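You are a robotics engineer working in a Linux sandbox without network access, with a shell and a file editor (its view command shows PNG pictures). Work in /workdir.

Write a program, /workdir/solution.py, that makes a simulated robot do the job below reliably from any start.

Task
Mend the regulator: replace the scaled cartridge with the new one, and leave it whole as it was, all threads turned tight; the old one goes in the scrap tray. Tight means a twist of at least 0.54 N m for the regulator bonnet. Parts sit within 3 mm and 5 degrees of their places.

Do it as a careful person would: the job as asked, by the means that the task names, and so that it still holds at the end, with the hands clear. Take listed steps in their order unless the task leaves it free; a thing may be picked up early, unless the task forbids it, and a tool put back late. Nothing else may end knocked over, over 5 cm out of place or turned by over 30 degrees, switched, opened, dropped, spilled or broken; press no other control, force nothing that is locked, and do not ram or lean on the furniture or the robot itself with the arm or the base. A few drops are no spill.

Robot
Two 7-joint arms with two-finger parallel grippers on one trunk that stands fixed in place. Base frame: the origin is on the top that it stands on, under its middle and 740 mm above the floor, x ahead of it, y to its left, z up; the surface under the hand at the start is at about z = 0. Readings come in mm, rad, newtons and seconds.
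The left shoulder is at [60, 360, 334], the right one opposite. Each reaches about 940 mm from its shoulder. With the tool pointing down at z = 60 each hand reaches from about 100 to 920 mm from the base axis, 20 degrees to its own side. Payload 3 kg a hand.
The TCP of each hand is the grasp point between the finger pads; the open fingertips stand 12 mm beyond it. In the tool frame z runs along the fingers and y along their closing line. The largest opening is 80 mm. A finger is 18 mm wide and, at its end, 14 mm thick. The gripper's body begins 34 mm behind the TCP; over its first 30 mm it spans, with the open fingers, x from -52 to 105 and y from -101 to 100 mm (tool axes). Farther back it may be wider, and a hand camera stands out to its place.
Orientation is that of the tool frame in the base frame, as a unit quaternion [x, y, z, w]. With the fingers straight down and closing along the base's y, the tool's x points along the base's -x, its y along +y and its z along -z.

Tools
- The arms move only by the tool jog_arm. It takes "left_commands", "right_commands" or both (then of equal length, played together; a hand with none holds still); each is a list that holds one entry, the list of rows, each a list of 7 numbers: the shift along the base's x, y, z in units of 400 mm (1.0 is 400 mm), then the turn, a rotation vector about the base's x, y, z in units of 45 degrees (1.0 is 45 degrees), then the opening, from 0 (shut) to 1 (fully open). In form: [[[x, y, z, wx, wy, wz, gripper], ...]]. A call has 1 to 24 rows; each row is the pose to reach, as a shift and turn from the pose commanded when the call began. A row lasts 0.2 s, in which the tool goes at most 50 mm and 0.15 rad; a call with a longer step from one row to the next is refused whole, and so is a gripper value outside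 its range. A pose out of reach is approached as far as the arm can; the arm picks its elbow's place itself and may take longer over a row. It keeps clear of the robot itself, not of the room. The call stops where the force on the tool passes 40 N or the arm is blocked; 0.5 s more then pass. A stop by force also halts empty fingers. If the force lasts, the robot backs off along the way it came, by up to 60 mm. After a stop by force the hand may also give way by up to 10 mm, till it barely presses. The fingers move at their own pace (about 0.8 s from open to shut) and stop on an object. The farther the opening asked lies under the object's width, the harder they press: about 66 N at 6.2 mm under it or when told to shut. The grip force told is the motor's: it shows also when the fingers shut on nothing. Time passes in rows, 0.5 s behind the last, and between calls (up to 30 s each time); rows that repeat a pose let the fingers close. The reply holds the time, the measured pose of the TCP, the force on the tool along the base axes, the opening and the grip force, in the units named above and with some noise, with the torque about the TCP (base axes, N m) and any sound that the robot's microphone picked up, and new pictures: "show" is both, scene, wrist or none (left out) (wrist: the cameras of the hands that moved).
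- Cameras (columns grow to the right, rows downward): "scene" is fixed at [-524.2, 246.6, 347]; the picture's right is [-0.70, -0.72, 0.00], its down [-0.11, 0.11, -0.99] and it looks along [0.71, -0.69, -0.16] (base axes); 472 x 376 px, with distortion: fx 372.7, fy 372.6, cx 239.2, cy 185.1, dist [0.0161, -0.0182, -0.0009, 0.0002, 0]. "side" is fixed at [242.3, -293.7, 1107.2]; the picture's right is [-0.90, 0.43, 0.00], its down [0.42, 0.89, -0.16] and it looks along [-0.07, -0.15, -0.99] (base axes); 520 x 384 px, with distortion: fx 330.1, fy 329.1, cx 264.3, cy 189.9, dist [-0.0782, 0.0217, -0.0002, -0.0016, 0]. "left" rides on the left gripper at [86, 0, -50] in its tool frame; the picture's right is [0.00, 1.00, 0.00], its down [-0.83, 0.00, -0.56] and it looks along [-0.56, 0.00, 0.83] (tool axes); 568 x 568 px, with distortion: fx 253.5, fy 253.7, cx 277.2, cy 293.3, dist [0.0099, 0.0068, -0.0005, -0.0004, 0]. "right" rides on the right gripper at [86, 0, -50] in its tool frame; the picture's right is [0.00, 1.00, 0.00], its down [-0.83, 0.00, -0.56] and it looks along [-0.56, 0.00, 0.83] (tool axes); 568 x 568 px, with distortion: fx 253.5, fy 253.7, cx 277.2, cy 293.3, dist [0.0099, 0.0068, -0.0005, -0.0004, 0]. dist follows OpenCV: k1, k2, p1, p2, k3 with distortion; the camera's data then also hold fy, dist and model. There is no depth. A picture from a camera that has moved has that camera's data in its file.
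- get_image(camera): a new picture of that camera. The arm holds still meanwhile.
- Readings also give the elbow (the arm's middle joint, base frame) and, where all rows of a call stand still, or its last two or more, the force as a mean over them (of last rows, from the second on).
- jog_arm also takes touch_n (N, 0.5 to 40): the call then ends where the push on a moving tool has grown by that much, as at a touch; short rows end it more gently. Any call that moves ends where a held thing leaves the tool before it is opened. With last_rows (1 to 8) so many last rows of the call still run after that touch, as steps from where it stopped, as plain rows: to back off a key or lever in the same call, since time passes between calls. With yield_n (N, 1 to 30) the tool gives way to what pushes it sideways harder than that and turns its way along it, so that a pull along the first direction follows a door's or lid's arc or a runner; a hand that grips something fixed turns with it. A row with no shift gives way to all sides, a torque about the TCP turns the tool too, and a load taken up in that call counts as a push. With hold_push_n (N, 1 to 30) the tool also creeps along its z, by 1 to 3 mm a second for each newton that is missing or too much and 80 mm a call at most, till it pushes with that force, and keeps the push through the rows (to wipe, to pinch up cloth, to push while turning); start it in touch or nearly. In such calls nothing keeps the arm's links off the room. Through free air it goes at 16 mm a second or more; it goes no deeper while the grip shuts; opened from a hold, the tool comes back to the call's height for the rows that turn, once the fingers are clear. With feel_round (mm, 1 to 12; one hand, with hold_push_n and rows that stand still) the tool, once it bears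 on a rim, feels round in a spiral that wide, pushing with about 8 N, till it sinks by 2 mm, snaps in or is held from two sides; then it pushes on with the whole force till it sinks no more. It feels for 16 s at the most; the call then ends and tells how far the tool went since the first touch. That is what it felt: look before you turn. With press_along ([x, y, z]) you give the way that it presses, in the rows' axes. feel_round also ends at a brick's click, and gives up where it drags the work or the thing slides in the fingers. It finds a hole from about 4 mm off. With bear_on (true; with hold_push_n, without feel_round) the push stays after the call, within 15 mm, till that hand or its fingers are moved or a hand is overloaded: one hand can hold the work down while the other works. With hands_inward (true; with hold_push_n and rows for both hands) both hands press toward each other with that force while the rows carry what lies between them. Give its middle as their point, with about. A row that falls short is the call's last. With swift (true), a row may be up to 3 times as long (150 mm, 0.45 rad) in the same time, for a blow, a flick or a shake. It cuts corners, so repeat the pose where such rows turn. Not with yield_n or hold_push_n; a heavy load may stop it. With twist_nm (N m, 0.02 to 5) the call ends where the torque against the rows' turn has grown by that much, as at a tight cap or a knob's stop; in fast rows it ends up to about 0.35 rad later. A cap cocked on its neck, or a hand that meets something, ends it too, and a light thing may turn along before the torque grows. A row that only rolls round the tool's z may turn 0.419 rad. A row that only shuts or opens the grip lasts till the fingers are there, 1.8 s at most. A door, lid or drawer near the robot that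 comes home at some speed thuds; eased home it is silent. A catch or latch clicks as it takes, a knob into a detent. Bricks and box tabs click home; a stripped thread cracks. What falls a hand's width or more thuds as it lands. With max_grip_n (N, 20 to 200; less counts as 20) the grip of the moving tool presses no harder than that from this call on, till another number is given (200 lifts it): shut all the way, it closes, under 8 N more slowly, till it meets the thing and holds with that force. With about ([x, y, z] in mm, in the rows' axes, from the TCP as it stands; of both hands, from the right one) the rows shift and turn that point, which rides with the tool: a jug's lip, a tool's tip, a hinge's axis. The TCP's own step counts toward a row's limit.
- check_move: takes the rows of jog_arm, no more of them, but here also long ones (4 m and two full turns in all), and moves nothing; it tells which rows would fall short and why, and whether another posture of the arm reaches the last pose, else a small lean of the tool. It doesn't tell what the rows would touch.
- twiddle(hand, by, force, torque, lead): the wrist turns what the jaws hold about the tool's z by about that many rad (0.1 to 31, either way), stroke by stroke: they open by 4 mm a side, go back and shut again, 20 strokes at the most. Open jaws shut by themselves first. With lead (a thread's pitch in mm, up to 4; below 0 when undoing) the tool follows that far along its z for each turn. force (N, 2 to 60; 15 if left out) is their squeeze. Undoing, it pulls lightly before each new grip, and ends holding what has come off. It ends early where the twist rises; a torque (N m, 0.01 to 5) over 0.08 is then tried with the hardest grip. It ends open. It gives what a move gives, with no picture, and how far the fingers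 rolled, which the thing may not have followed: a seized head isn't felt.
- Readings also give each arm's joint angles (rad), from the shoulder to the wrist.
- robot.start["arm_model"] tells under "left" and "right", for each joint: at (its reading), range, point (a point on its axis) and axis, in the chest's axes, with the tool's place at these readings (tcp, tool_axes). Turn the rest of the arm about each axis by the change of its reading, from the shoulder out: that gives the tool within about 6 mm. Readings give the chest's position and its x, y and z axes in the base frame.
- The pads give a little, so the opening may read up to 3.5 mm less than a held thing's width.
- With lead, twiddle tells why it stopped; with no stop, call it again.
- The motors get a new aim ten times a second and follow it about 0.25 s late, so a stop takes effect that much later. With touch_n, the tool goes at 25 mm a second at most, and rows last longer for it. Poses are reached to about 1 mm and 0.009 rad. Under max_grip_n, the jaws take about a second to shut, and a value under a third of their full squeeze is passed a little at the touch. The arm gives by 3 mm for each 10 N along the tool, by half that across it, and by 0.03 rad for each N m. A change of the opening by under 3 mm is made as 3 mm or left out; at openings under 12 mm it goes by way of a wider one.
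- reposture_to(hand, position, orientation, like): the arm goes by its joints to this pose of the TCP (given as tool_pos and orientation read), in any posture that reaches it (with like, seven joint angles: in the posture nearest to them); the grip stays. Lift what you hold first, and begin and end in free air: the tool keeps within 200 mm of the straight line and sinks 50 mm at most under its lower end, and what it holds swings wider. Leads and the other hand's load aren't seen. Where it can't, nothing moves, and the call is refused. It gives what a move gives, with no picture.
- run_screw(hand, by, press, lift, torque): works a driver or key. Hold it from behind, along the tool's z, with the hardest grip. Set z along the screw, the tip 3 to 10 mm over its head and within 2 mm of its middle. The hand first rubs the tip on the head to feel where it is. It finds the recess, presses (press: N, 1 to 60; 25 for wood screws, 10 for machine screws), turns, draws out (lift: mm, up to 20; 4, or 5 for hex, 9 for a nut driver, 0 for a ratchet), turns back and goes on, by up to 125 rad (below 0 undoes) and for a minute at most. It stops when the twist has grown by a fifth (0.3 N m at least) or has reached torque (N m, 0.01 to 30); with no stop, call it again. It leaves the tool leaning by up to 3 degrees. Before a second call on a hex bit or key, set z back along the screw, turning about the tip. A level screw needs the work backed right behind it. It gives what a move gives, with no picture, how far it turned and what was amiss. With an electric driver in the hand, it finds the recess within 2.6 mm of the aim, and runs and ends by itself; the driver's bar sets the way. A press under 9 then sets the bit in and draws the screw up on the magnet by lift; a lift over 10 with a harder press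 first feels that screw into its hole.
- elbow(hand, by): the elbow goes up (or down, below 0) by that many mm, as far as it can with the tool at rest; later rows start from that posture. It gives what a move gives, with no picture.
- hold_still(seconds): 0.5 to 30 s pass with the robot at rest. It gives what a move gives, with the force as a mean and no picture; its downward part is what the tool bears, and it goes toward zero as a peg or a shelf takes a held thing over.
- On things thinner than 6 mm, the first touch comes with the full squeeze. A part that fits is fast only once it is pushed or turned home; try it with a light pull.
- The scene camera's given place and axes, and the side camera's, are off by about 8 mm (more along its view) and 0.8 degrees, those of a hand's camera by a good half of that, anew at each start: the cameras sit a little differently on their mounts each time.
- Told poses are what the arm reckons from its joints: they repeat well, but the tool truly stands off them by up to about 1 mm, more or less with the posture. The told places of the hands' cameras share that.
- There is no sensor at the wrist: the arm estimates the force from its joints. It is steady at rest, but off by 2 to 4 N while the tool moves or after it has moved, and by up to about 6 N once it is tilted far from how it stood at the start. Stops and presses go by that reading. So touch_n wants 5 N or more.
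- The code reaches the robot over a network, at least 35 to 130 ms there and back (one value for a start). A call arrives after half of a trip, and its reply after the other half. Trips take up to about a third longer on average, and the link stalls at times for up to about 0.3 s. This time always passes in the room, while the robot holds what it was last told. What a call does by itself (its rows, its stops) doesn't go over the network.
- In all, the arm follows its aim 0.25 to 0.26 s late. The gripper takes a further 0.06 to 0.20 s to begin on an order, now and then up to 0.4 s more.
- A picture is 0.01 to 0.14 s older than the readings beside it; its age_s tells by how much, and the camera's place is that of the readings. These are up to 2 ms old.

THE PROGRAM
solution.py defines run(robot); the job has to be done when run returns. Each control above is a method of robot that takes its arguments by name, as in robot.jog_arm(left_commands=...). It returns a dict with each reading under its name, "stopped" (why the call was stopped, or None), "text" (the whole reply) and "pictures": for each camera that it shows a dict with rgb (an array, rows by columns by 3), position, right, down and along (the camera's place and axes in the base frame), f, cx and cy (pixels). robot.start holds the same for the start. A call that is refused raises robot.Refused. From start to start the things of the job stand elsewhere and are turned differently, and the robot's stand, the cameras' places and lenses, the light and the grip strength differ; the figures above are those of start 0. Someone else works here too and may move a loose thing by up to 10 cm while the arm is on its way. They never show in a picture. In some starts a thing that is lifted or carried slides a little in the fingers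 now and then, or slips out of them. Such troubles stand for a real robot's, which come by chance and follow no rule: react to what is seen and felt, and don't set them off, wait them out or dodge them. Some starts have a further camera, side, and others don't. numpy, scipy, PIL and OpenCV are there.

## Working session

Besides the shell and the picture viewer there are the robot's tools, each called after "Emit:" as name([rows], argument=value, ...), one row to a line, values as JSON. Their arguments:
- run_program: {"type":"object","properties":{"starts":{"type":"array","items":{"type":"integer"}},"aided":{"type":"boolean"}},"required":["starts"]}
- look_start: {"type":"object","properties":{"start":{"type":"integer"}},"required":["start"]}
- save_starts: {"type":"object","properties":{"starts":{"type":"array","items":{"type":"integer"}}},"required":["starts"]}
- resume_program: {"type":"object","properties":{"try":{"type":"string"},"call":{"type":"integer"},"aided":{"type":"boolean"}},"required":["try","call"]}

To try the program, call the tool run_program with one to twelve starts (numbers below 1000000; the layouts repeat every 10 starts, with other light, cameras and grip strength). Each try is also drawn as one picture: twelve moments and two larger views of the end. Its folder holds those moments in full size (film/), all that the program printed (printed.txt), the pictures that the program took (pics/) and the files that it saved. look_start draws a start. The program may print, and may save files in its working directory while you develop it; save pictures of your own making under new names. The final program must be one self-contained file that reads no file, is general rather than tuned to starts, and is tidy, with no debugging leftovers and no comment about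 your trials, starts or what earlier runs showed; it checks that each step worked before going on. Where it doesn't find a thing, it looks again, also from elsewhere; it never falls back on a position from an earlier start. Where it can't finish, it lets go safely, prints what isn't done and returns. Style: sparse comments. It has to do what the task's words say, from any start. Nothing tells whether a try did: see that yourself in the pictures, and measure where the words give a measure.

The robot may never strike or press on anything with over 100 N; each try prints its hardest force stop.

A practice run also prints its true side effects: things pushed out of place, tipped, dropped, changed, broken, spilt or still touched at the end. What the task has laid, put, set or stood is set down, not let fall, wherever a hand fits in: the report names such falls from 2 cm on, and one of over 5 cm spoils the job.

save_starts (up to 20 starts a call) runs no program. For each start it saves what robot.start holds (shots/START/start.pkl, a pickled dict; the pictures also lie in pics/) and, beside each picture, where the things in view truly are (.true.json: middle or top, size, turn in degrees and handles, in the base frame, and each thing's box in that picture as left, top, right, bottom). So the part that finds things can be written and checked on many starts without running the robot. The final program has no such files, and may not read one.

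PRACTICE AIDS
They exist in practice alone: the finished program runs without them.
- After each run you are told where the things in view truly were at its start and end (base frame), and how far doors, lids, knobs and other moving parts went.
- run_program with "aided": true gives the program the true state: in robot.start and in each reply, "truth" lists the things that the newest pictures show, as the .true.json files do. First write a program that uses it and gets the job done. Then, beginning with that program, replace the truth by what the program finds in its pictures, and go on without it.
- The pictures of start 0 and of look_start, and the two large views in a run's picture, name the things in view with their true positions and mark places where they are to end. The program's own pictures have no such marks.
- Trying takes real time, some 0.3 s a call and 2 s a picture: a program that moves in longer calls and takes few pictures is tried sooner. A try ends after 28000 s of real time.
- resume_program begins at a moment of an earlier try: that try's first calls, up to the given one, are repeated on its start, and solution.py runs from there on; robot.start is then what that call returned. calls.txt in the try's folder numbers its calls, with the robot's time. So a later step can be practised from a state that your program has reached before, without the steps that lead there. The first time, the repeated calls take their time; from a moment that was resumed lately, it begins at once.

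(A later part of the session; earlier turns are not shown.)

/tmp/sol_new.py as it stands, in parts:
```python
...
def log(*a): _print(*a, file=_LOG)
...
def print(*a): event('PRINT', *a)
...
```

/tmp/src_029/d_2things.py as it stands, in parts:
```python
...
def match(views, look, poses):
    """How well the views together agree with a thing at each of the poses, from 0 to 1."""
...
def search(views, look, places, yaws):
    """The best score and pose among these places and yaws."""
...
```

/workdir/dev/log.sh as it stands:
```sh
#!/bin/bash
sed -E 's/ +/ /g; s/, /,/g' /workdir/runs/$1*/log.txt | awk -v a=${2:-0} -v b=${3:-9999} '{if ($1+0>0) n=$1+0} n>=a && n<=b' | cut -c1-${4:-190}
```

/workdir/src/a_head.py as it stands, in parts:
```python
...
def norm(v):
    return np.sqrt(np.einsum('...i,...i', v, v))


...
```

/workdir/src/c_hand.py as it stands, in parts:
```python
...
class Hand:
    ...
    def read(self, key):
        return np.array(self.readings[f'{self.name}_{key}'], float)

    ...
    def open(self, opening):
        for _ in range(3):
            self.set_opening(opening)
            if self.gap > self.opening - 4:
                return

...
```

```bash
cd /workdir; cat dev/hooks.py; ls runs | tail -15; ls runs/029_start197*; cat runs/029_start197*/printed.txt | tail; cat runs/029_start197*/calls.txt | sed -n 150,166p
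```

```text
# ---------------- development hooks ----------------
import pickle as _pk, time as _tm, traceback as _tb, inspect as _in
np.set_printoptions(precision=2, suppress=True, linewidth=220)
SEEN = {}
_LOG = open('log.txt', 'w', buffering=1)
_print = print
EVENTS = []
def log(*a): _print(*a, file=_LOG)
def event(*a): log('!!', *a); EVENTS.append(' '.join(map(str, a))[:170])
def print(*a): event('PRINT', *a)
class Spy:
    def __init__(s, robot):
        s._r = robot; s.start = robot.start; s.Refused = robot.Refused; s.n = 0; s.k = 0; s.last = dict(robot.start); s.t0 = _tm.process_time(); s.held = {}
        s.see(robot.start)
        _pk.dump(robot.start, open('p00.pkl', 'wb'))
    def see(s, r):
        t = r.get('truth') or []
        for x in (t['things'] if isinstance(t, dict) else t):
            if x['name'] == 'scrap tray' and 'top' not in x: continue
            old = SEEN.get(x['name']); c = np.array(x.get('centre', x.get('top')))
            near = min(norm(c - s.last[h+'_tool_pos']) for h in ('left', 'right'))
            if old and near > 45 and x['name'] not in s.held and norm(c - old.get('centre', old.get('top'))) > 3 and old.get('near', 99) > 45:
                event(s.n, 'MOVED', x['name'], old.get('centre', old.get('top')), c, x.get('tilt'))
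            SEEN[x['name']] = {**x, 'near': near, 'n': s.n}
    def __getattr__(s, name):
        def f(**kw):
            s.n += 1
            who = '>'.join(fr.function for fr in reversed(_in.stack(0)[1:10]) if fr.function not in ('call', 'jog', 'run', 'shift', 'toward', '<module>', 'f', '_run', 'main', 'step', 'attempt', '<genexpr>', '<lambda>', '_run_code', '_run_module_as_main', 'set_opening', 'look', 'look_round'))
            cpu = _tm.process_time() - s.t0
            try: r = getattr(s._r, name)(**kw)
            except Exception as e:
                s.n -= 1; s.t0 = _tm.process_time()
                event(s.n, who[-30:], 'REFUSED', e); log('    ', kw.get('hand'), s.last.get(kw.get('hand', '')+'_joint angles'), np.round(kw.get('like', []), 3).tolist()); raise
            s.t0 = _tm.process_time()
            if name == 'get_image':
                s.k += 1; s.see(r)
                _pk.dump({'pic': r['pictures'][kw['camera']], 'cam': kw['camera'], 'read': {k: v for k, v in s.last.items() if k not in ('pictures', 'truth')}, 'truth': r.get('truth'), 'seen': SEEN, 'who': who}, open('p%02d.pkl' % s.k, 'wb'))
                log(s.n, who[-40:], 'PIC p%02d' % s.k, 'cpu%.1f' % cpu if cpu > 1 else ''); return r
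            s.last.update(r); s.see(r)
            h = kw.get('hand') or ('left' if 'left_commands' in kw else 'right')
            R = Rotation.from_quat(r[h+'_orientation']).as_matrix()
            extra = [x for x in r['text'].split('\n') if x and not x.startswith(('head ', 'left_', 'right_', 'chest', 'clock', 'left joints', 'right joints', 'stops so far', 'stopped', 'head pan'))]
            dev = 'dev %.2f' % abs(np.array(r[h+'_joint angles']) - kw['like']).max() if 'like' in kw else ''
            held, now = '', {}
            if r[h+'_finger_force'] > 10:
                for k, t in SEEN.items():
                    if 'centre' in t and ('cartridge' in k or 'regulator' in k) and t['n'] == s.n:
                        d = np.array(t['centre']) - r[h+'_tool_pos']
                        if norm(d) < 36 and abs(t['size'][0] - {0: 40, 1: 24, 2: 54}[int(np.searchsorted([20, 29], r[h+'_finger_gap']))]) < 3:
                            held += '[%s %s t%s]' % (k[-6:], np.round(d @ R, 0), t.get('tilt')); now[k] = d @ R
                            if k in s.held and norm(now[k] - s.held[k]) > 2.2 and 'screw' not in who: event(s.n, who[-25:], 'SLID', k, s.held[k], now[k], 't', t.get('tilt'))
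            s.held = now
            stop = str(r['stopped'] or '')
            if stop and 'as much as was asked' not in stop and 'by the amount asked' not in stop: event(s.n, who[-25:], stop[:130])
            if extra: event(s.n, who[-25:], extra)
            log(s.n, who[-40:], h[0], 't%.0f' % r['clock'], 'cpu%.1f' % cpu if cpu > 1 else '', r[h+'_tool_pos'], 'y%.1f' % np.degrees(np.arctan2(-R[0,1], R[1,1])), 'F', r[h+'_force'], 'T', r[h+'_ft_torque'][2], 'g', r[h+'_finger_gap'], dev, held, 'STOP' if stop else '')
            return r
        return f
_init = Trouble.__init__
def _ti(s, *a): _init(s, *a); event(SPY[0].n, 'TROUBLE', a[0]) if not isinstance(s, Refusal) else None
Trouble.__init__ = _ti
def _wrap(obj, name, fmt):
    f = getattr(obj, name) if not isinstance(obj, dict) else obj[name]
    def g(*a, **k):
        r = f(*a, **k); log('   #', name, *fmt(r, *a)); return r
    setattr(obj, name, g) if not isinstance(obj, dict) else obj.__setitem__(name, g)
def _tr(part):
    t = [v for k, v in SEEN.items() if part.name.replace('old', 'scaled') in k]
    return ('true', t[0].get('centre'), t[0].get('tilt'), t[0].get('yaw')) if t else ()
_wrap(globals(), 'find_part', lambda r, v, part, *a: (part.name, '%.2f' % r[0], r[1] and np.r_[r[1].xy, r[1].yaw, r[1].rise], *_tr(part)))
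_wrap(globals(), 'trace', lambda r, *a: (r[0], '%.2f' % r[1]))
_wrap(Job, 'station', lambda r, s, hand, pos, *a: (hand.name[0], pos, 'yaw %.2f lean %.2f sweep %.1f room %.0f' % r[2:]))
_wrap(Bench, 'read', lambda r, s, *a: (r, s.regulator, s.tray, s.leaflet))
_wrap(Bench, 'see_tray', lambda r, s, *a: (r, s.tray))
SPY = []
_run = run
def run(robot):
    SPY.append(Spy(robot))
    try: _run(SPY[0]); event('END t%.0f calls %d cpu %.0f' % (SPY[0].last['clock'], SPY[0].n, _tm.process_time()))
    except Exception as e: log(_tb.format_exc()); event('EXC', repr(e), [f.name for f in _tb.extract_tb(e.__traceback__)][-5:])
    for e in EVENTS[-6:]: _print(e)
028_start44
028_start74
028_start95
029_start180
029_start181
029_start182
029_start183
029_start184
029_start185
029_start186
029_start187
029_start188
029_start189
029_start194
029_start197
calls.txt
film
film.png
log.txt
p00.pkl
p01.pkl
p02.pkl
p03.pkl
p04.pkl
p05.pkl
p06.pkl
p07.pkl
p08.pkl
p09.pkl
p10.pkl
p11.pkl
p12.pkl
p13.pkl
p14.pkl
p15.pkl
pics
printed.txt
solution.py
115 scrap_old>visit>travel REFUSED it found no way there; nothing moved
138 fit_new>fit>visit>travel REFUSED it found no way there; nothing moved
158 >check_home>probe>rise>go stopped in row 1 (left hand): the force on the tool passed its limit at 88 N (the readings are from after the stop); the commanded
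158 TROUBLE the left hand was stopped on its way (stopped in row 1 (left hand): the force on the tool passed its limit at 88 N (the readings are from after the stop); the
164 new>check_home>probe>feel stopped in row 15 (left hand): the force on the tool passed its limit at 42 N (the readings are from after the stop); the commande
END t647 calls 295 cpu 53
150 352.2 s jog_arm
151 354.6 s jog_arm
152 355.4 s reposture_to
153 358.8 s jog_arm
154 364.0 s jog_arm
155 367.6 s jog_arm
156 368.5 s jog_arm
157 371.3 s jog_arm
158 372.4 s jog_arm
159 373.9 s jog_arm
160 375.8 s jog_arm
161 376.6 s reposture_to
162 380.1 s jog_arm
163 385.3 s jog_arm
164 388.7 s jog_arm
165 389.7 s jog_arm
166 392.8 s jog_arm
```

```bash
cd /workdir; grep -H 'passed its limit' runs/0{12,13,14,15,16,17,18,19,20,21,22,23,24,25,29}_*/log.txt 2>/dev/null | grep -v TROUBLE | sed -E 's/runs\///; s/\/log.txt:!!//; s/stopped in row ([0-9]+) \((left|right) hand\): the force on the tool passed its limit at/r\1/; s/\(the readings.*//' ; cat dev/spike.py; ls runs | sed 's/_.*//' | uniq -c | tr '\n' ' '
```

```text
012_start25 69 et_off>park>set_down>feel r12 40 N 
012_start40 91 >pick>approach>descend>go r4 57 N 
012_start40 96 >pick>approach>descend>go r4 79 N 
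012_start40 101 >pick>approach>descend>go r4 114 N 
012_start40 106 >pick>approach>descend>go r4 106 N 
012_start40 111 >pick>approach>descend>go r4 85 N 
012_start40 116 >pick>approach>descend>go r4 40 N 
012_start40 121 >pick>approach>descend>go r4 41 N 
012_start40 126 >pick>approach>descend>go r4 84 N 
012_start40 131 >pick>approach>descend>go r4 86 N 
012_start40 136 >pick>approach>descend>go r4 69 N 
012_start40 141 >pick>approach>descend>go r4 111 N 
012_start47 923 fit>feel r5 40 N 
012_start47 1158 fit>feel r4 40 N 
012_start49 84 ng_out>park>set_down>feel r12 40 N 
013_start25 70 et_off>park>set_down>feel r14 58 N 
013_start42 86 ng_out>park>set_down>feel r15 40 N 
013_start44 178 screw_on>fit>feel r2 58 N 
014_start25 89 ng_out>park>set_down>feel r3 40 N 
014_start40 88 ng_out>park>set_down>feel r3 40 N 
014_start57 140 scrap_old>set_down>feel r4 40 N 
014_start57 141 set_down>release>open_for r1 40 N 
015_start43 151 scrap_old>set_down>feel r3 40 N 
016_start65 70 et_off>park>set_down>feel r23 40 N 
017_start104 92 ng_out>park>set_down>feel r11 40 N 
018_start115 70 et_off>park>set_down>feel r10 40 N 
018_start115 217 fetch>lift>pick>_jr>go r2 50 N 
018_start115 218 recover>_jr>go r2 53 N 
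018_start115 219 recover>_jr>go r2 72 N 
018_start117 322 h>lift>pick>approach>feel r3 40 N 
019_start74 189 screw_on>fit>feel r14 50 N 
019_start79 71 ark>set_down>release>open r1 40 N 
020_start134 496 >pick>approach>descend>go r6 40 N 
020_start134 560 tch>lift>nudge>descend>go r5 40 N 
022_start95 71 et_off>park>set_down>feel r12 61 N 
023_start97 173 fit_new>fit>feel r13 48 N 
024_start151 382 h>lift>pick>approach>feel r14 40 N 
024_start151 384 h>lift>pick>approach>feel r5 42 N 
029_start184 233 screw_on>tighten r2 88 N 
029_start197 158 >check_home>probe>rise>go r1 88 N 
029_start197 164 new>check_home>probe>feel r15 42 N 

import re as _re, json as _js
def _sd(job, hand, station, z, touch, within):
    part, grasp, orientation = hand.part, hand.grasp, down(station.yaw, station.lean)
    position = at(station.xy, z + grasp.stance.z - (orientation @ grasp.point)[2])
    hand.go(position + 10 * UP, orientation)
    rng = np.random.default_rng(1); out = []; raw = SPY[0]._r; hand.robot = raw
    try:
        for block in range(84):
            grip = (200, 25)[block % 2]
            for k in range(4):
                hand.toward(at(position, hand.pos[2] + 2.5 + rng.uniform(0, 1.5)) if block + k else position + 3 * UP, orientation)
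                s = hand.toward(at(position, hand.pos[2] - 8.5), orientation, step=0.8, touch=LIGHT, max_grip_n=grip)
                m = _re.search(r'limit at (\d+)', s or '')
                out.append((0.8, grip, int(m.group(1)) if m else 0, float(hand.pos[2]), float(hand.force[2]), bool(s)))
            hand.release()
            orientation = down(station.yaw + rng.uniform(-0.3, 0.3))
            hand.toward(position + rng.uniform(-0.7, 0.7, 3), orientation, max_grip_n=200)
            hand.grip(part, 0)
            _js.dump(out, open('spike.json', 'w'))
    except Trouble: _js.dump(out, open('spike.json', 'w'))
    hand.release(); hand.shift(100 * UP)
    raise KeyboardInterrupt
Job.set_down = _sd
_r2 = _run
def _run(robot):
    try: _r2(robot)
    except KeyboardInterrupt: pass
      1 002       1 003       1 004       1 005       1 006       1 007       1 008       1 009       9 010      12 011      12 012      12 013      12 014      12 015      12 016      12 017      12 018      12 019      10 020       2 021      12 022      12 023       8 024       2 025      12 026       4 027       4 028      12 029 
```

```bash
cd /workdir; cat > /tmp/an1.py <<'E'
import glob,re,numpy as np
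for d in sorted(glob.glob('runs/0[12][0-9]_start*')):
    r=int(d[5:8])
    if r not in (16,19,22,23,29): continue
    try: L=open(d+'/log.txt').read().split('\n')
    except: continue
    rows=[]
    for l in L:
        if l.startswith('!!') or '#' in l: continue
        m=re.match(r'(\d+) (\S+) (\w) t\d+ +(?:cpu\S+)? *\[([^\]]*)\] y(\S+) F \[([^\]]*)\] T (\S+) g (\S+)',l)
        if m: rows.append((int(m[1]),m[2],np.array(m[4].replace(',',' ').split(),float),float(m[5]),np.array(m[6].replace(',',' ').split(),float),float(m[7]),'STOP' in l))
    t=[x for x in rows if 'tighten' in x[1]]
    # last contiguous group
    g=[t[-1]]
    for x in t[-2::-1]:
        if x[0]==g[0][0]-1: g.insert(0,x)
        else: break
    pr=[x for x in rows if 'fit_new>check_home>probe>feel' in x[1] and x[6]]
    print(d[5:],'Fmax %.0f'%max(np.linalg.norm(x[4]) for x in t),'T',' '.join('%.2f'%x[5] for x in g),'| probe',[x[2][2].item() for x in pr])
E
python3 /tmp/an1.py
```

```text
016_start60 Fmax 3 T 0.45 0.47 0.65 0.64 0.85 0.62 0.76 0.98 0.85 1.38 | probe [106.7, 106.1]
016_start61 Fmax 5 T 0.28 0.28 0.33 0.50 0.62 0.50 0.82 0.76 | probe [106.3, 106.3]
016_start62 Fmax 3 T 0.53 0.63 0.58 0.69 0.73 0.78 0.99 1.00 | probe [106.4, 106.6]
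016_start63 Fmax 2 T 0.55 0.43 0.53 0.40 0.47 0.69 0.76 0.77 0.86 0.97 1.09 | probe [106.5, 106.4]
016_start64 Fmax 2 T 0.38 0.58 0.58 0.71 0.82 0.98 | probe [106.9, 106.7]
016_start65 Fmax 4 T 0.83 0.65 0.63 0.60 0.49 0.44 0.96 1.14 | probe [106.6, 106.5]
016_start66 Fmax 5 T 0.32 0.36 0.50 0.57 0.61 0.75 0.79 0.84 0.99 | probe [106.1, 106.1]
016_start67 Fmax 5 T 0.61 0.24 0.38 0.31 0.76 0.95 0.68 0.53 0.65 1.28 1.37 | probe [106.5, 106.3]Traceback (most recent call last):
  File "/tmp/an1.py", line 14, in <module>
    g=[t[-1]]
       ~^^^^
IndexError: list index out of range
```

```bash
cd /workdir; sed -i 's/    # last contiguous group/    if not t: continue/' /tmp/an1.py; python3 /tmp/an1.py
```

```text
016_start60 Fmax 3 T 0.45 0.47 0.65 0.64 0.85 0.62 0.76 0.98 0.85 1.38 | probe [106.7, 106.1]
016_start61 Fmax 5 T 0.28 0.28 0.33 0.50 0.62 0.50 0.82 0.76 | probe [106.3, 106.3]
016_start62 Fmax 3 T 0.53 0.63 0.58 0.69 0.73 0.78 0.99 1.00 | probe [106.4, 106.6]
016_start63 Fmax 2 T 0.55 0.43 0.53 0.40 0.47 0.69 0.76 0.77 0.86 0.97 1.09 | probe [106.5, 106.4]
016_start64 Fmax 2 T 0.38 0.58 0.58 0.71 0.82 0.98 | probe [106.9, 106.7]
016_start65 Fmax 4 T 0.83 0.65 0.63 0.60 0.49 0.44 0.96 1.14 | probe [106.6, 106.5]
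016_start66 Fmax 5 T 0.32 0.36 0.50 0.57 0.61 0.75 0.79 0.84 0.99 | probe [106.1, 106.1]
016_start67 Fmax 5 T 0.61 0.24 0.38 0.31 0.76 0.95 0.68 0.53 0.65 1.28 1.37 | probe [106.5, 106.3]
016_start69 Fmax 2 T 0.42 0.47 0.55 0.75 0.81 | probe [106.8, 106.2]
016_start70 Fmax 3 T 0.31 0.37 0.45 0.54 0.58 0.52 0.42 0.24 0.49 0.74 0.85 | probe [106.2, 105.8]
016_start71 Fmax 3 T 0.53 0.51 0.75 0.60 0.90 0.66 0.87 0.87 | probe [106.4, 106.2]
019_start72 Fmax 3 T 0.65 0.69 0.83 0.96 | probe [106.1, 105.9]
019_start73 Fmax 3 T 0.40 0.52 0.50 0.60 0.71 0.73 0.73 0.80 | probe [106.2, 106.2]
019_start74 Fmax 3 T 0.62 0.64 0.74 0.85 0.96 | probe [106.4, 106.1]
019_start75 Fmax 3 T 0.34 0.40 0.43 0.54 0.68 0.75 | probe [106.3, 106.0]
019_start76 Fmax 3 T 0.52 0.60 0.48 0.39 0.54 1.06 1.06 | probe [106.0, 105.8]
019_start77 Fmax 2 T 0.25 0.24 0.29 0.42 0.51 0.67 0.75 0.86 | probe [106.1, 106.2]
019_start78 Fmax 3 T 0.51 0.53 0.63 0.70 0.75 0.88 0.97 | probe [106.6, 106.1]
019_start79 Fmax 2 T 0.13 0.26 0.40 0.39 0.59 0.73 0.80 0.83 | probe [106.8, 106.7]
019_start80 Fmax 4 T 0.54 0.56 0.57 0.62 0.74 0.68 0.85 0.87 0.95 | probe [106.2, 106.2]
019_start81 Fmax 3 T 0.56 0.67 0.71 0.72 0.77 0.83 0.88 0.94 1.00 | probe [107.3, 107.0]
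019_start82 Fmax 3 T 0.34 0.32 0.39 0.55 0.61 0.70 0.76 0.83 0.93 | probe [106.5, 106.5]
019_start83 Fmax 2 T 0.45 0.62 0.60 0.79 0.92 0.78 0.92 1.06 | probe [106.5, 106.5]
022_start84 Fmax 2 T 0.57 0.73 0.90 0.97 | probe [106.5, 106.2]
022_start85 Fmax 4 T 0.48 0.54 0.60 0.76 0.94 0.99 | probe [106.7, 106.3]
022_start86 Fmax 3 T 0.57 0.65 0.75 0.87 0.99 1.06 1.03 1.16 | probe [106.2, 106.0]
022_start87 Fmax 5 T 0.20 0.45 0.07 0.73 0.32 0.84 0.95 | probe [106.4, 106.6]
022_start88 Fmax 2 T 0.44 0.56 0.56 0.70 0.78 0.91 0.98 1.11 | probe [106.4, 106.4]
022_start89 Fmax 5 T 0.17 0.48 0.40 0.41 0.91 1.00 | probe [106.2, 106.4]
022_start90 Fmax 4 T 0.17 0.43 0.55 0.62 0.67 0.81 0.83 0.91 | probe [106.4, 106.4]
022_start91 Fmax 3 T 0.46 0.49 0.58 0.63 0.69 0.73 0.91 0.98 | probe [106.7, 106.7]
022_start92 Fmax 4 T 0.53 0.69 0.71 0.84 0.89 | probe [106.4, 106.2]
022_start93 Fmax 3 T 0.47 0.34 0.55 0.74 0.69 | probe [106.9, 106.5]
022_start94 Fmax 3 T 0.80 0.98 | probe [109.2, 109.2, 106.6]
022_start95 Fmax 2 T 0.59 0.63 0.79 0.94 0.90 | probe [106.9, 106.5]
023_start140 Fmax 2 T 0.39 0.34 0.25 0.47 0.48 0.68 0.67 0.82 0.91 | probe [106.1, 106.1]
023_start141 Fmax 2 T 0.41 0.35 0.54 0.66 0.63 0.70 0.82 0.92 | probe [106.7, 106.3]
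023_start142 Fmax 3 T 0.56 1.01 1.06 | probe [106.5, 106.1]
023_start143 Fmax 1 T 0.59 0.54 0.62 0.73 0.86 0.79 1.00 1.05 | probe [106.8, 106.3]
023_start144 Fmax 4 T 0.35 0.45 0.57 0.72 0.73 0.82 | probe [107.0, 106.7]
023_start145 Fmax 4 T 0.77 0.85 0.87 0.96 0.98 | probe [106.8, 106.6]
023_start146 Fmax 5 T 0.35 0.47 0.62 0.71 0.83 0.86 0.90 0.90 0.91 0.69 0.58 | probe [106.6, 106.8]
023_start147 Fmax 3 T 0.58 0.62 0.63 0.48 0.56 0.89 1.25 | probe [106.4, 106.5]
023_start96 Fmax 2 T 0.72 0.67 0.76 0.87 0.96 1.04 | probe [106.3, 106.1]
023_start97 Fmax 4 T 0.20 0.33 0.50 0.77 0.83 | probe [106.7, 106.6]
023_start98 Fmax 3 T 0.41 0.84 1.01 | probe [106.3, 106.3]
023_start99 Fmax 3 T 0.65 0.50 0.37 0.31 0.97 0.94 | probe [106.3, 106.6]
029_start180 Fmax 2 T 0.42 0.58 0.69 0.76 0.69 0.46 0.44 0.32 0.55 0.81 0.85 | probe [106.5, 106.4]
029_start181 Fmax 3 T 1.09 0.88 0.76 0.58 0.79 0.77 0.60 0.94 1.31 | probe [109.6, 109.6, 106.9]
029_start182 Fmax 2 T 0.50 0.68 0.61 0.66 0.69 0.87 1.09 | probe [107.0, 106.8]
029_start183 Fmax 2 T 0.42 0.62 0.66 0.77 0.64 0.83 0.98 1.06 | probe [106.2, 106.5]
029_start184 Fmax 19 T 0.79 1.06 0.91 | probe [106.2, 106.1]
029_start185 Fmax 2 T 0.32 0.11 0.31 0.42 0.62 0.60 0.60 0.78 0.88 | probe [106.7, 106.5]
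029_start186 Fmax 5 T 0.62 0.79 0.79 0.70 0.58 0.50 0.53 0.57 0.94 1.00 | probe [106.7, 106.2]
029_start187 Fmax 4 T 0.31 0.20 0.17 0.48 0.43 0.47 0.87 0.92 | probe [106.4, 106.3]
029_start188 Fmax 3 T 0.35 1.05 1.09 | probe [106.2, 106.1]
029_start189 Fmax 2 T 0.43 0.27 0.37 0.47 0.59 0.74 0.81 0.85 | probe [106.7, 106.6]
029_start194 Fmax 4 T 0.46 0.52 0.57 0.70 0.81 0.84 1.01 1.13 | probe [107.0, 106.6]
029_start197 Fmax 4 T 0.11 0.18 0.24 0.74 0.65 0.68 0.67 0.68 0.80 0.71 0.47 | probe [106.3, 106.3, 106.4, 106.2]
```

```bash
cd /workdir; dev/log.sh 029_start184 196 226 200; cat > solution.py <<'E'
import numpy as np
def run(robot):
    def show(tag, r):
        print(tag, r['right_tool_pos'], 'F', r['right_force'], 'T', r['right_ft_torque'], 'g', r['right_finger_gap'], r['right_finger_force'], r['right_joint angles'], (r['stopped'] or '')[:90])
    show('start', robot.start)
    for k in range(8):
        row = [0, 0, 0, 0, 0, -0.04 / (np.pi / 4), 0]
        show('turn', robot.jog_arm(right_commands=[[row, row]]))
        if k in (1, 4):
            show('still', robot.hold_still(seconds=0.5)); show('still', robot.hold_still(seconds=0.5))
E
```

```text
196 screw_on>regrip>open r t478 [300.9,-150.2,125.5] y18.2 F [1.4,-1.0,0.2] T 0.0 g 58.0 
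197 screw_on>regrip>go r t483 [300.7,-150.0,126.1] y167.3 F [0.5,-0.4,0.5] T -0.17 g 58.0 
198 screw_on>regrip>grip r t484 [300.7,-150.0,126.0] y167.1 F [0.7,-0.1,0.7] T -0.18 g 33.8 
199 screw_on r t487 [300.7,-150.1,125.8] y125.7 F [-2.2,-5.0,10.2] T -0.07 g 33.8 STOP
200 screw_on>tighten r t488 [300.7,-150.1,125.7] y123.5 F [-4.4,-5.3,10.5] T -0.09 g 33.8 
201 screw_on>tighten r t489 [300.7,-150.1,125.7] y121.4 F [-2.4,-5.6,8.2] T 0.06 g 33.8 
202 screw_on>tighten r t490 [300.7,-150.1,125.7] y118.9 F [-3.9,-5.6,11.5] T -0.06 g 33.8 
203 screw_on>regrip>open r t492 [300.6,-150.2,125.7] y118.8 F [0.9,1.0,0.2] T 0.05 g 58.0 
204 screw_on>regrip>go r t494 [300.7,-150.2,125.7] y167.0 F [1.3,-0.4,-0.1] T 0.2 g 58.0 
205 screw_on>regrip>grip r t495 [300.8,-150.0,125.7] y166.9 F [0.8,0.2,0.4] T 0.3 g 33.8 
206 screw_on r t499 [300.7,-150.1,124.3] y17.9 F [0.5,0.1,1.7] T 0.04 g 33.8 
207 screw_on>regrip>open r t501 [300.7,-150.1,124.3] y18.1 F [1.0,0.3,0.5] T 0.03 g 58.0 
208 screw_on>regrip>go r t505 [300.7,-150.2,124.7] y167.1 F [0.4,0.6,0.3] T -0.01 g 58.0 
209 screw_on>regrip>grip r t507 [300.9,-149.9,124.8] y167.0 F [0.6,0.8,0.7] T -0.03 g 33.8 
210 screw_on r t512 [300.4,-150.3,123.7] y18.1 F [1.1,-1.0,1.4] T -0.23 g 33.8 
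211 screw_on>regrip>open r t514 [300.4,-150.3,123.6] y18.1 F [2.3,-1.1,0.2] T -0.22 g 57.8 
212 screw_on>regrip>go r t518 [300.4,-150.1,123.9] y167.0 F [1.2,0.3,0.1] T 0.16 g 57.8 
213 screw_on>regrip>grip r t520 [300.5,-150.1,123.9] y167.0 F [1.5,0.1,0.2] T 0.16 g 33.8 
214 screw_on r t524 [300.5,-150.1,122.8] y18.1 F [1.3,0.1,0.0] T -0.11 g 33.8 
215 screw_on>regrip>open r t525 [300.6,-150.1,122.7] y18.1 F [0.7,-0.4,-0.1] T -0.11 g 58.0 
216 screw_on>regrip>go r t530 [300.6,-149.9,123.2] y167.1 F [0.7,-0.5,0.2] T 0.12 g 58.0 
217 screw_on>regrip>grip r t531 [300.6,-149.9,123.2] y167.1 F [0.6,-0.7,0.2] T 0.13 g 33.8 
218 screw_on r t535 [300.5,-150.0,122.1] y18.2 F [1.0,-0.1,0.4] T 0.06 g 33.8 
219 screw_on>regrip>open r t537 [300.5,-150.0,122.0] y18.2 F [1.9,-0.8,-0.1] T 0.1 g 58.0 
220 screw_on>regrip>go r t542 [300.3,-149.8,122.3] y167.1 F [1.6,0.6,1.2] T -0.07 g 58.0 
221 screw_on>regrip>grip r t543 [300.4,-149.8,122.3] y167.1 F [1.4,0.8,1.2] T -0.08 g 33.8 
222 screw_on r t548 [300.8,-150.0,121.1] y18.1 F [0.0,0.2,0.0] T 0.16 g 33.8 
223 screw_on>regrip>open r t550 [300.8,-150.0,121.1] y18.1 F [0.2,0.4,0.1] T 0.14 g 57.8 
224 screw_on>regrip>go r t554 [300.6,-149.7,121.5] y167.3 F [0.8,-0.2,0.1] T -0.02 g 57.8 
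225 screw_on>regrip>grip r t556 [300.6,-149.9,121.5] y167.3 F [0.7,-0.2,0.1] T -0.04 g 33.8 
226 screw_on r t562 [300.5,-150.0,120.6] y60.0 F [0.3,-1.5,5.8] T -0.25 g 33.8 STOP
```

Emit:
resume_program(try="029_start184", call=226)

```text
start 184: the program ran to its end; ended at 573 s after 12 calls; force stops 0; side effects: prv bonnet is still touched; picture: runs/030_start184/film.png
truly, at the start (base frame, mm): new cartridge middle [382.0, -282.0, 28.0], turned -160.0 degrees; regulator bonnet middle [301.0, -150.0, 106.0], turned -90.0 degrees; scrap tray top [169.0, -615.0, 4.0], turned -129.0 degrees; leaflet middle [557.0, -92.0, 133.0], turned -82.0 degrees; bonnet spanner middle [320.0, -425.0, 22.0], turned -20.0 degrees; tool rest middle [320.0, -425.0, 10.0], turned -20.0 degrees
truly, at the end (base frame, mm): new cartridge middle [301.0, -150.0, 66.0], turned -128.0 degrees; regulator bonnet middle [301.0, -150.0, 106.0], turned 13.0 degrees; scaled cartridge middle [156.0, -628.0, 32.0], turned 157.0 degrees; leaflet middle [557.0, -92.0, 133.0], turned -82.0 degrees; bonnet spanner middle [320.0, -425.0, 22.0], turned -20.0 degrees; tool rest middle [320.0, -425.0, 10.0], turned -20.0 degrees
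start [300.5, -149.9, 120.5] F [0.3, -1.5, 5.8] T [-0.09, 0.05, -0.25] g 33.8 67.1 [-0.375, -0.503, 1.353, 2.904, 0.997, 0.595, -1.005] stopped in row 20 (right hand): the torque grew by the amount asked; the commanded pose is
turn [300.5, -150.0, 120.4] F [-2.7, -3.1, 7.7] T [-0.3, -0.43, -0.18] g 33.8 68.0 [-0.377, -0.506, 1.358, 2.904, 1.004, 0.593, -0.974] 
turn [300.5, -150.1, 120.0] F [-3.7, 0.9, 2.3] T [-0.69, -1.0, 0.61] g 33.8 67.6 [-0.38, -0.508, 1.36, 2.904, 1.012, 0.595, -0.942] 
still [300.2, -150.6, 119.7] F [7.9, 1.6, -7.7] T [0.32, 1.24, 0.21] g 33.8 67.6 [-0.379, -0.51, 1.361, 2.906, 1.016, 0.593, -0.939] 
still [300.1, -150.9, 119.2] F [-9.8, -4.5, 11.0] T [-0.4, -1.06, 0.61] g 33.8 68.1 [-0.382, -0.508, 1.367, 2.906, 1.014, 0.592, -0.941] 
turn [300.1, -151.2, 119.1] F [-4.0, -4.7, 7.8] T [-0.51, -0.08, -0.24] g 33.7 66.0 [-0.384, -0.51, 1.367, 2.906, 1.021, 0.595, -0.915] 
turn [300.0, -151.1, 119.1] F [-2.3, -4.5, 4.2] T [-0.47, 0.06, -0.45] g 33.7 65.7 [-0.387, -0.515, 1.372, 2.904, 1.026, 0.599, -0.878] 
turn [300.0, -151.0, 119.1] F [0.4, -4.8, 0.8] T [0.46, 0.75, -0.68] g 33.5 64.8 [-0.389, -0.522, 1.377, 2.904, 1.031, 0.604, -0.84] 
still [300.1, -151.0, 119.1] F [-2.3, -4.3, 0.4] T [-0.63, -0.62, -0.14] g 33.5 64.7 [-0.393, -0.52, 1.377, 2.902, 1.031, 0.606, -0.836] 
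still [300.2, -150.9, 119.1] F [0.4, -2.4, 0.5] T [-0.44, -0.07, -0.53] g 33.5 64.1 [-0.393, -0.522, 1.379, 2.902, 1.031, 0.606, -0.834] 
turn [300.1, -150.8, 119.1] F [6.9, -3.0, -8.9] T [0.7, 1.29, -0.61] g 33.3 64.6 [-0.396, -0.529, 1.382, 2.901, 1.03, 0.616, -0.796] 
turn [300.2, -150.8, 119.0] F [0.4, -1.7, -7.7] T [-0.04, -0.57, 0.89] g 33.3 64.2 [-0.403, -0.531, 1.384, 2.897, 1.03, 0.623, -0.763] 
turn [300.1, -150.7, 119.1] F [15.7, -0.8, -13.1] T [1.19, 2.78, -0.6] g 33.3 64.3 [-0.407, -0.552, 1.398, 2.897, 1.056, 0.634, -0.737]
```

```bash
cd /workdir; cat > solution.py <<'E'
import numpy as np, re, json
def run(robot):
    r = robot.start; rng = np.random.default_rng(0)
    state = {'r': r, 'open': 0.0}
    def move(to, step, **kw):
        by = np.array(to) - state['r']['left_tool_pos']
        n = int(np.linalg.norm(by) / step) + 1
        sh = np.arange(1, n + 1) / n; sh = np.append(sh, 1)[:24]
        rows = [[*(by * s / 400), 0, 0, 0, state['open']] for s in sh]
        state['r'] = robot.jog_arm(left_commands=[rows], **kw)
        m = re.search(r'limit at (\d+)', state['r']['stopped'] or '')
        return int(m.group(1)) if m else 0
    out = {}
    for block in range(36):
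        mode = ('full', 'soft', 'apart')[block % 3]
        state['open'] = 4 / 80 if mode == 'apart' else 0.0
        move([98.8, -49.8, 114], 10)
        row = [0, 0, 0, 0, 0, 0, state['open']]
        state['r'] = robot.jog_arm(left_commands=[[row] * 3], max_grip_n=30 if mode == 'soft' else 200)
        if block < 3: print(mode, state['r']['left_finger_gap'], state['r']['left_finger_force'])
        for k in range(4):
            xy = np.array([98.8, -49.8]) + rng.uniform(-0.5, 0.5, 2)
            a = move([*xy, 109 + rng.uniform(0, 1.5)], 35)
            b = move([*xy, 98], 1.2, touch_n=6)
            z = state['r']['left_tool_pos'][2]
            c = move([*xy, z + 2], 35)
            d = move([*xy, 89], 1.0, touch_n=32)
            e = move([*xy, 130], 35)
            out.setdefault(mode, []).append((a, b, c, d, e, z))
            json.dump(out, open('spike.json', 'w'))
    for mode, v in out.items():
        v = np.array(v); print(mode, len(v), 'z', v[:, 5].mean(), [v[v[:, i] > 0, i].tolist() for i in range(5)])
E
cat > /tmp/an2.py <<'E'
import glob,re,numpy as np
D=[]
for d in sorted(glob.glob('runs/0[12][0-9]_start*')):
    r=int(d[5:8])
    if r not in (16,19,22,23,29): continue
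    L=open(d+'/log.txt').read().split('\n')
    rows=[]
    for l in L:
        if l.startswith('!!') or '#' in l: continue
        m=re.match(r'(\d+) (\S+) (\w) t\d+ +(?:cpu\S+)? *\[([^\]]*)\] y(\S+) F \[([^\]]*)\] T (\S+) g (\S+)',l)
        if m: rows.append((int(m[1]),m[2],np.array(m[4].replace(',',' ').split(),float),float(m[5]),np.array(m[6].replace(',',' ').split(),float),float(m[7]),'STOP' in l))
    for a,b in zip(rows,rows[1:]):
        if 'tighten' in b[1]: D.append((np.linalg.norm(b[4]-a[4]),d[5:],b[0],'tighten' in a[1]))
D.sort(reverse=True); print(len(D)); [print('%.1f'%x[0],*x[1:]) for x in D[:20]]
E
python3 /tmp/an2.py
```

```text
659
20.7 029_start184 233 True
15.4 029_start184 228 True
9.8 029_start184 232 True
9.1 029_start184 229 True
6.6 029_start184 231 True
6.0 022_start87 254 True
5.8 016_start67 305 False
4.8 029_start187 247 True
4.4 029_start184 230 True
4.3 016_start66 232 True
4.3 022_start89 245 True
4.1 022_start87 256 True
4.1 022_start89 259 True
3.9 022_start93 253 True
3.9 029_start184 227 False
3.9 022_start89 250 True
3.9 023_start147 247 True
3.8 016_start67 315 True
3.8 019_start76 228 True
3.8 029_start187 245 True
```

Emit:
resume_program(try="029_start197", call=153)

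```text
start 197: the program ran to its end; ended at 1463 s after 792 calls; force stops 40, the hardest at 183 N; side effects: none; picture: runs/031_start197/film.png
truly, at the start (base frame, mm): new cartridge middle [246.0, -85.0, 28.0], turned -39.0 degrees; regulator bonnet middle [99.0, -50.0, 106.0], turned 90.0 degrees; scrap tray top [346.0, 277.0, 4.0], turned 72.0 degrees; scrap tray middle [346.0, 277.0, 13.0], turned 72.0 degrees
truly, at the end (base frame, mm): new cartridge middle [99.0, -51.0, 66.0], turned -120.0 degrees; regulator spring middle [304.0, -216.0, 21.0], turned 54.0 degrees; regulator bonnet middle [288.0, 57.0, 41.0], turned 162.0 degrees; scaled cartridge middle [342.0, 256.0, 32.0], turned -112.0 degrees; scrap tray top [346.0, 277.0, 4.0], turned 72.0 degrees; bonnet spanner middle [95.0, 230.0, 22.0], turned -167.0 degrees; leaflet middle [-206.0, -53.0, 133.0], turned 94.0 degrees; tool rest middle [95.0, 230.0, 10.0], turned -167.0 degrees; scrap tray middle [346.0, 277.0, 13.0], turned 72.0 degrees
full 0.0 51.9
soft 0.0 0.1
apart 3.9 0.0
full 48 z 106.27499999999999 [[], [50.0, 40.0, 44.0, 45.0, 40.0, 52.0, 44.0, 48.0, 40.0, 40.0, 40.0], [], [43.0], []]
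soft 48 z 106.27916666666665 [[], [40.0, 40.0, 44.0, 40.0, 40.0, 40.0, 40.0, 55.0, 56.0, 40.0, 48.0, 59.0, 40.0, 40.0, 40.0], [], [40.0], []]
apart 48 z 106.28750000000001 [[], [40.0, 58.0, 70.0, 54.0, 40.0, 40.0, 40.0], [], [45.0, 40.0], [87.0, 183.0, 40.0]]
```

```bash
cd /workdir; cat > solution.py <<'E'
import numpy as np, re, json
def run(robot):
    rng = np.random.default_rng(0)
    state = {'r': robot.start}
    def rec():
        r = state['r']; s = r['stopped'] or ''
        m = re.search(r'limit at (\d+)', s); row = re.search(r'row (\d+)', s)
        return dict(N=int(m.group(1)) if m else 0, row=int(row.group(1)) if row else 0, pos=list(r['left_tool_pos']), F=list(r['left_force']), q=list(r['left_joint angles']), t=r['clock'])
    def move(to, step, **kw):
        by = np.array(to) - state['r']['left_tool_pos']
        n = int(np.linalg.norm(by) / step) + 1
        sh = np.arange(1, n + 1) / n; sh = np.append(sh, 1)[:24]
        rows = [[*(by * s / 400), 0, 0, 0, 0] for s in sh]
        state['r'] = robot.jog_arm(left_commands=[rows], **kw)
        return rec()
    out = []
    side = np.array([-np.sin(np.radians(125.7)), np.cos(np.radians(125.7))])
    for block in range(200):
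        mode = ('base', 'slow', 'fast', 'push', 'side')[block % 5]
        xy = np.array([98.8, -49.8]) + rng.uniform(-0.5, 0.5, 2) + (8 * side if mode == 'side' else 0)
        a = move([*xy, 109 + rng.uniform(0, 1.5)], 35)
        if mode == 'push':
            state['r'] = robot.jog_arm(left_commands=[[[0] * 7] * 10], hold_push_n=6); b = rec()
        else:
            b = move([*xy, 102.5 if mode == 'slow' else 98], dict(slow=0.35, fast=3.0).get(mode, 1.2), touch_n=6)
        c = move([*xy, b['pos'][2] + 2], 35)
        out.append((mode, a, b, c))
        json.dump(out, open('spike.json', 'w'))
    for mode in ('base', 'slow', 'fast', 'push', 'side'):
        v = [o for o in out if o[0] == mode]
        print(mode, len(v), [[o[i]['N'] for o in v if o[i]['N']] for i in (1, 2, 3)], np.mean([o[2]['pos'][2] for o in v]))
E
```

```text
(no output)
```

Emit:
resume_program(try="029_start197", call=153)

```text
start 197: the program ran to its end; ended at 1128 s after 600 calls; force stops 55, the hardest at 107 N; side effects: none; picture: runs/032_start197/film.png
truly, at the start (base frame, mm): new cartridge middle [246.0, -85.0, 28.0], turned -39.0 degrees; regulator bonnet middle [99.0, -50.0, 106.0], turned 90.0 degrees; scrap tray top [346.0, 277.0, 4.0], turned 72.0 degrees; scrap tray middle [346.0, 277.0, 13.0], turned 72.0 degrees
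truly, at the end (base frame, mm): new cartridge middle [99.0, -51.0, 66.0], turned -112.0 degrees; regulator spring middle [304.0, -216.0, 21.0], turned 54.0 degrees; regulator bonnet middle [288.0, 57.0, 41.0], turned 162.0 degrees; scaled cartridge middle [342.0, 256.0, 32.0], turned -112.0 degrees; scrap tray top [346.0, 277.0, 4.0], turned 72.0 degrees; leaflet middle [-206.0, -53.0, 133.0], turned 94.0 degrees; bonnet spanner middle [95.0, 230.0, 22.0], turned -167.0 degrees; tool rest middle [95.0, 230.0, 10.0], turned -167.0 degrees; scrap tray middle [346.0, 277.0, 13.0], turned 72.0 degrees
base 40 [[], [40, 40, 40, 46, 40, 40, 40], [44]] 106.335
slow 40 [[], [], []] 106.255
fast 40 [[], [40, 40, 107, 63, 40, 40, 40, 59, 88, 64, 40, 45, 56, 40, 48, 40, 40, 40, 74, 56, 72, 55, 44, 44, 53, 52], [52, 107, 49, 58]] 106.39250000000001
push 40 [[], [80, 59, 60, 40, 72, 51, 63, 66, 50, 40, 40, 68], [59, 40, 47, 40]] 106.31999999999998
side 40 [[], [40], []] 106.30499999999999
```

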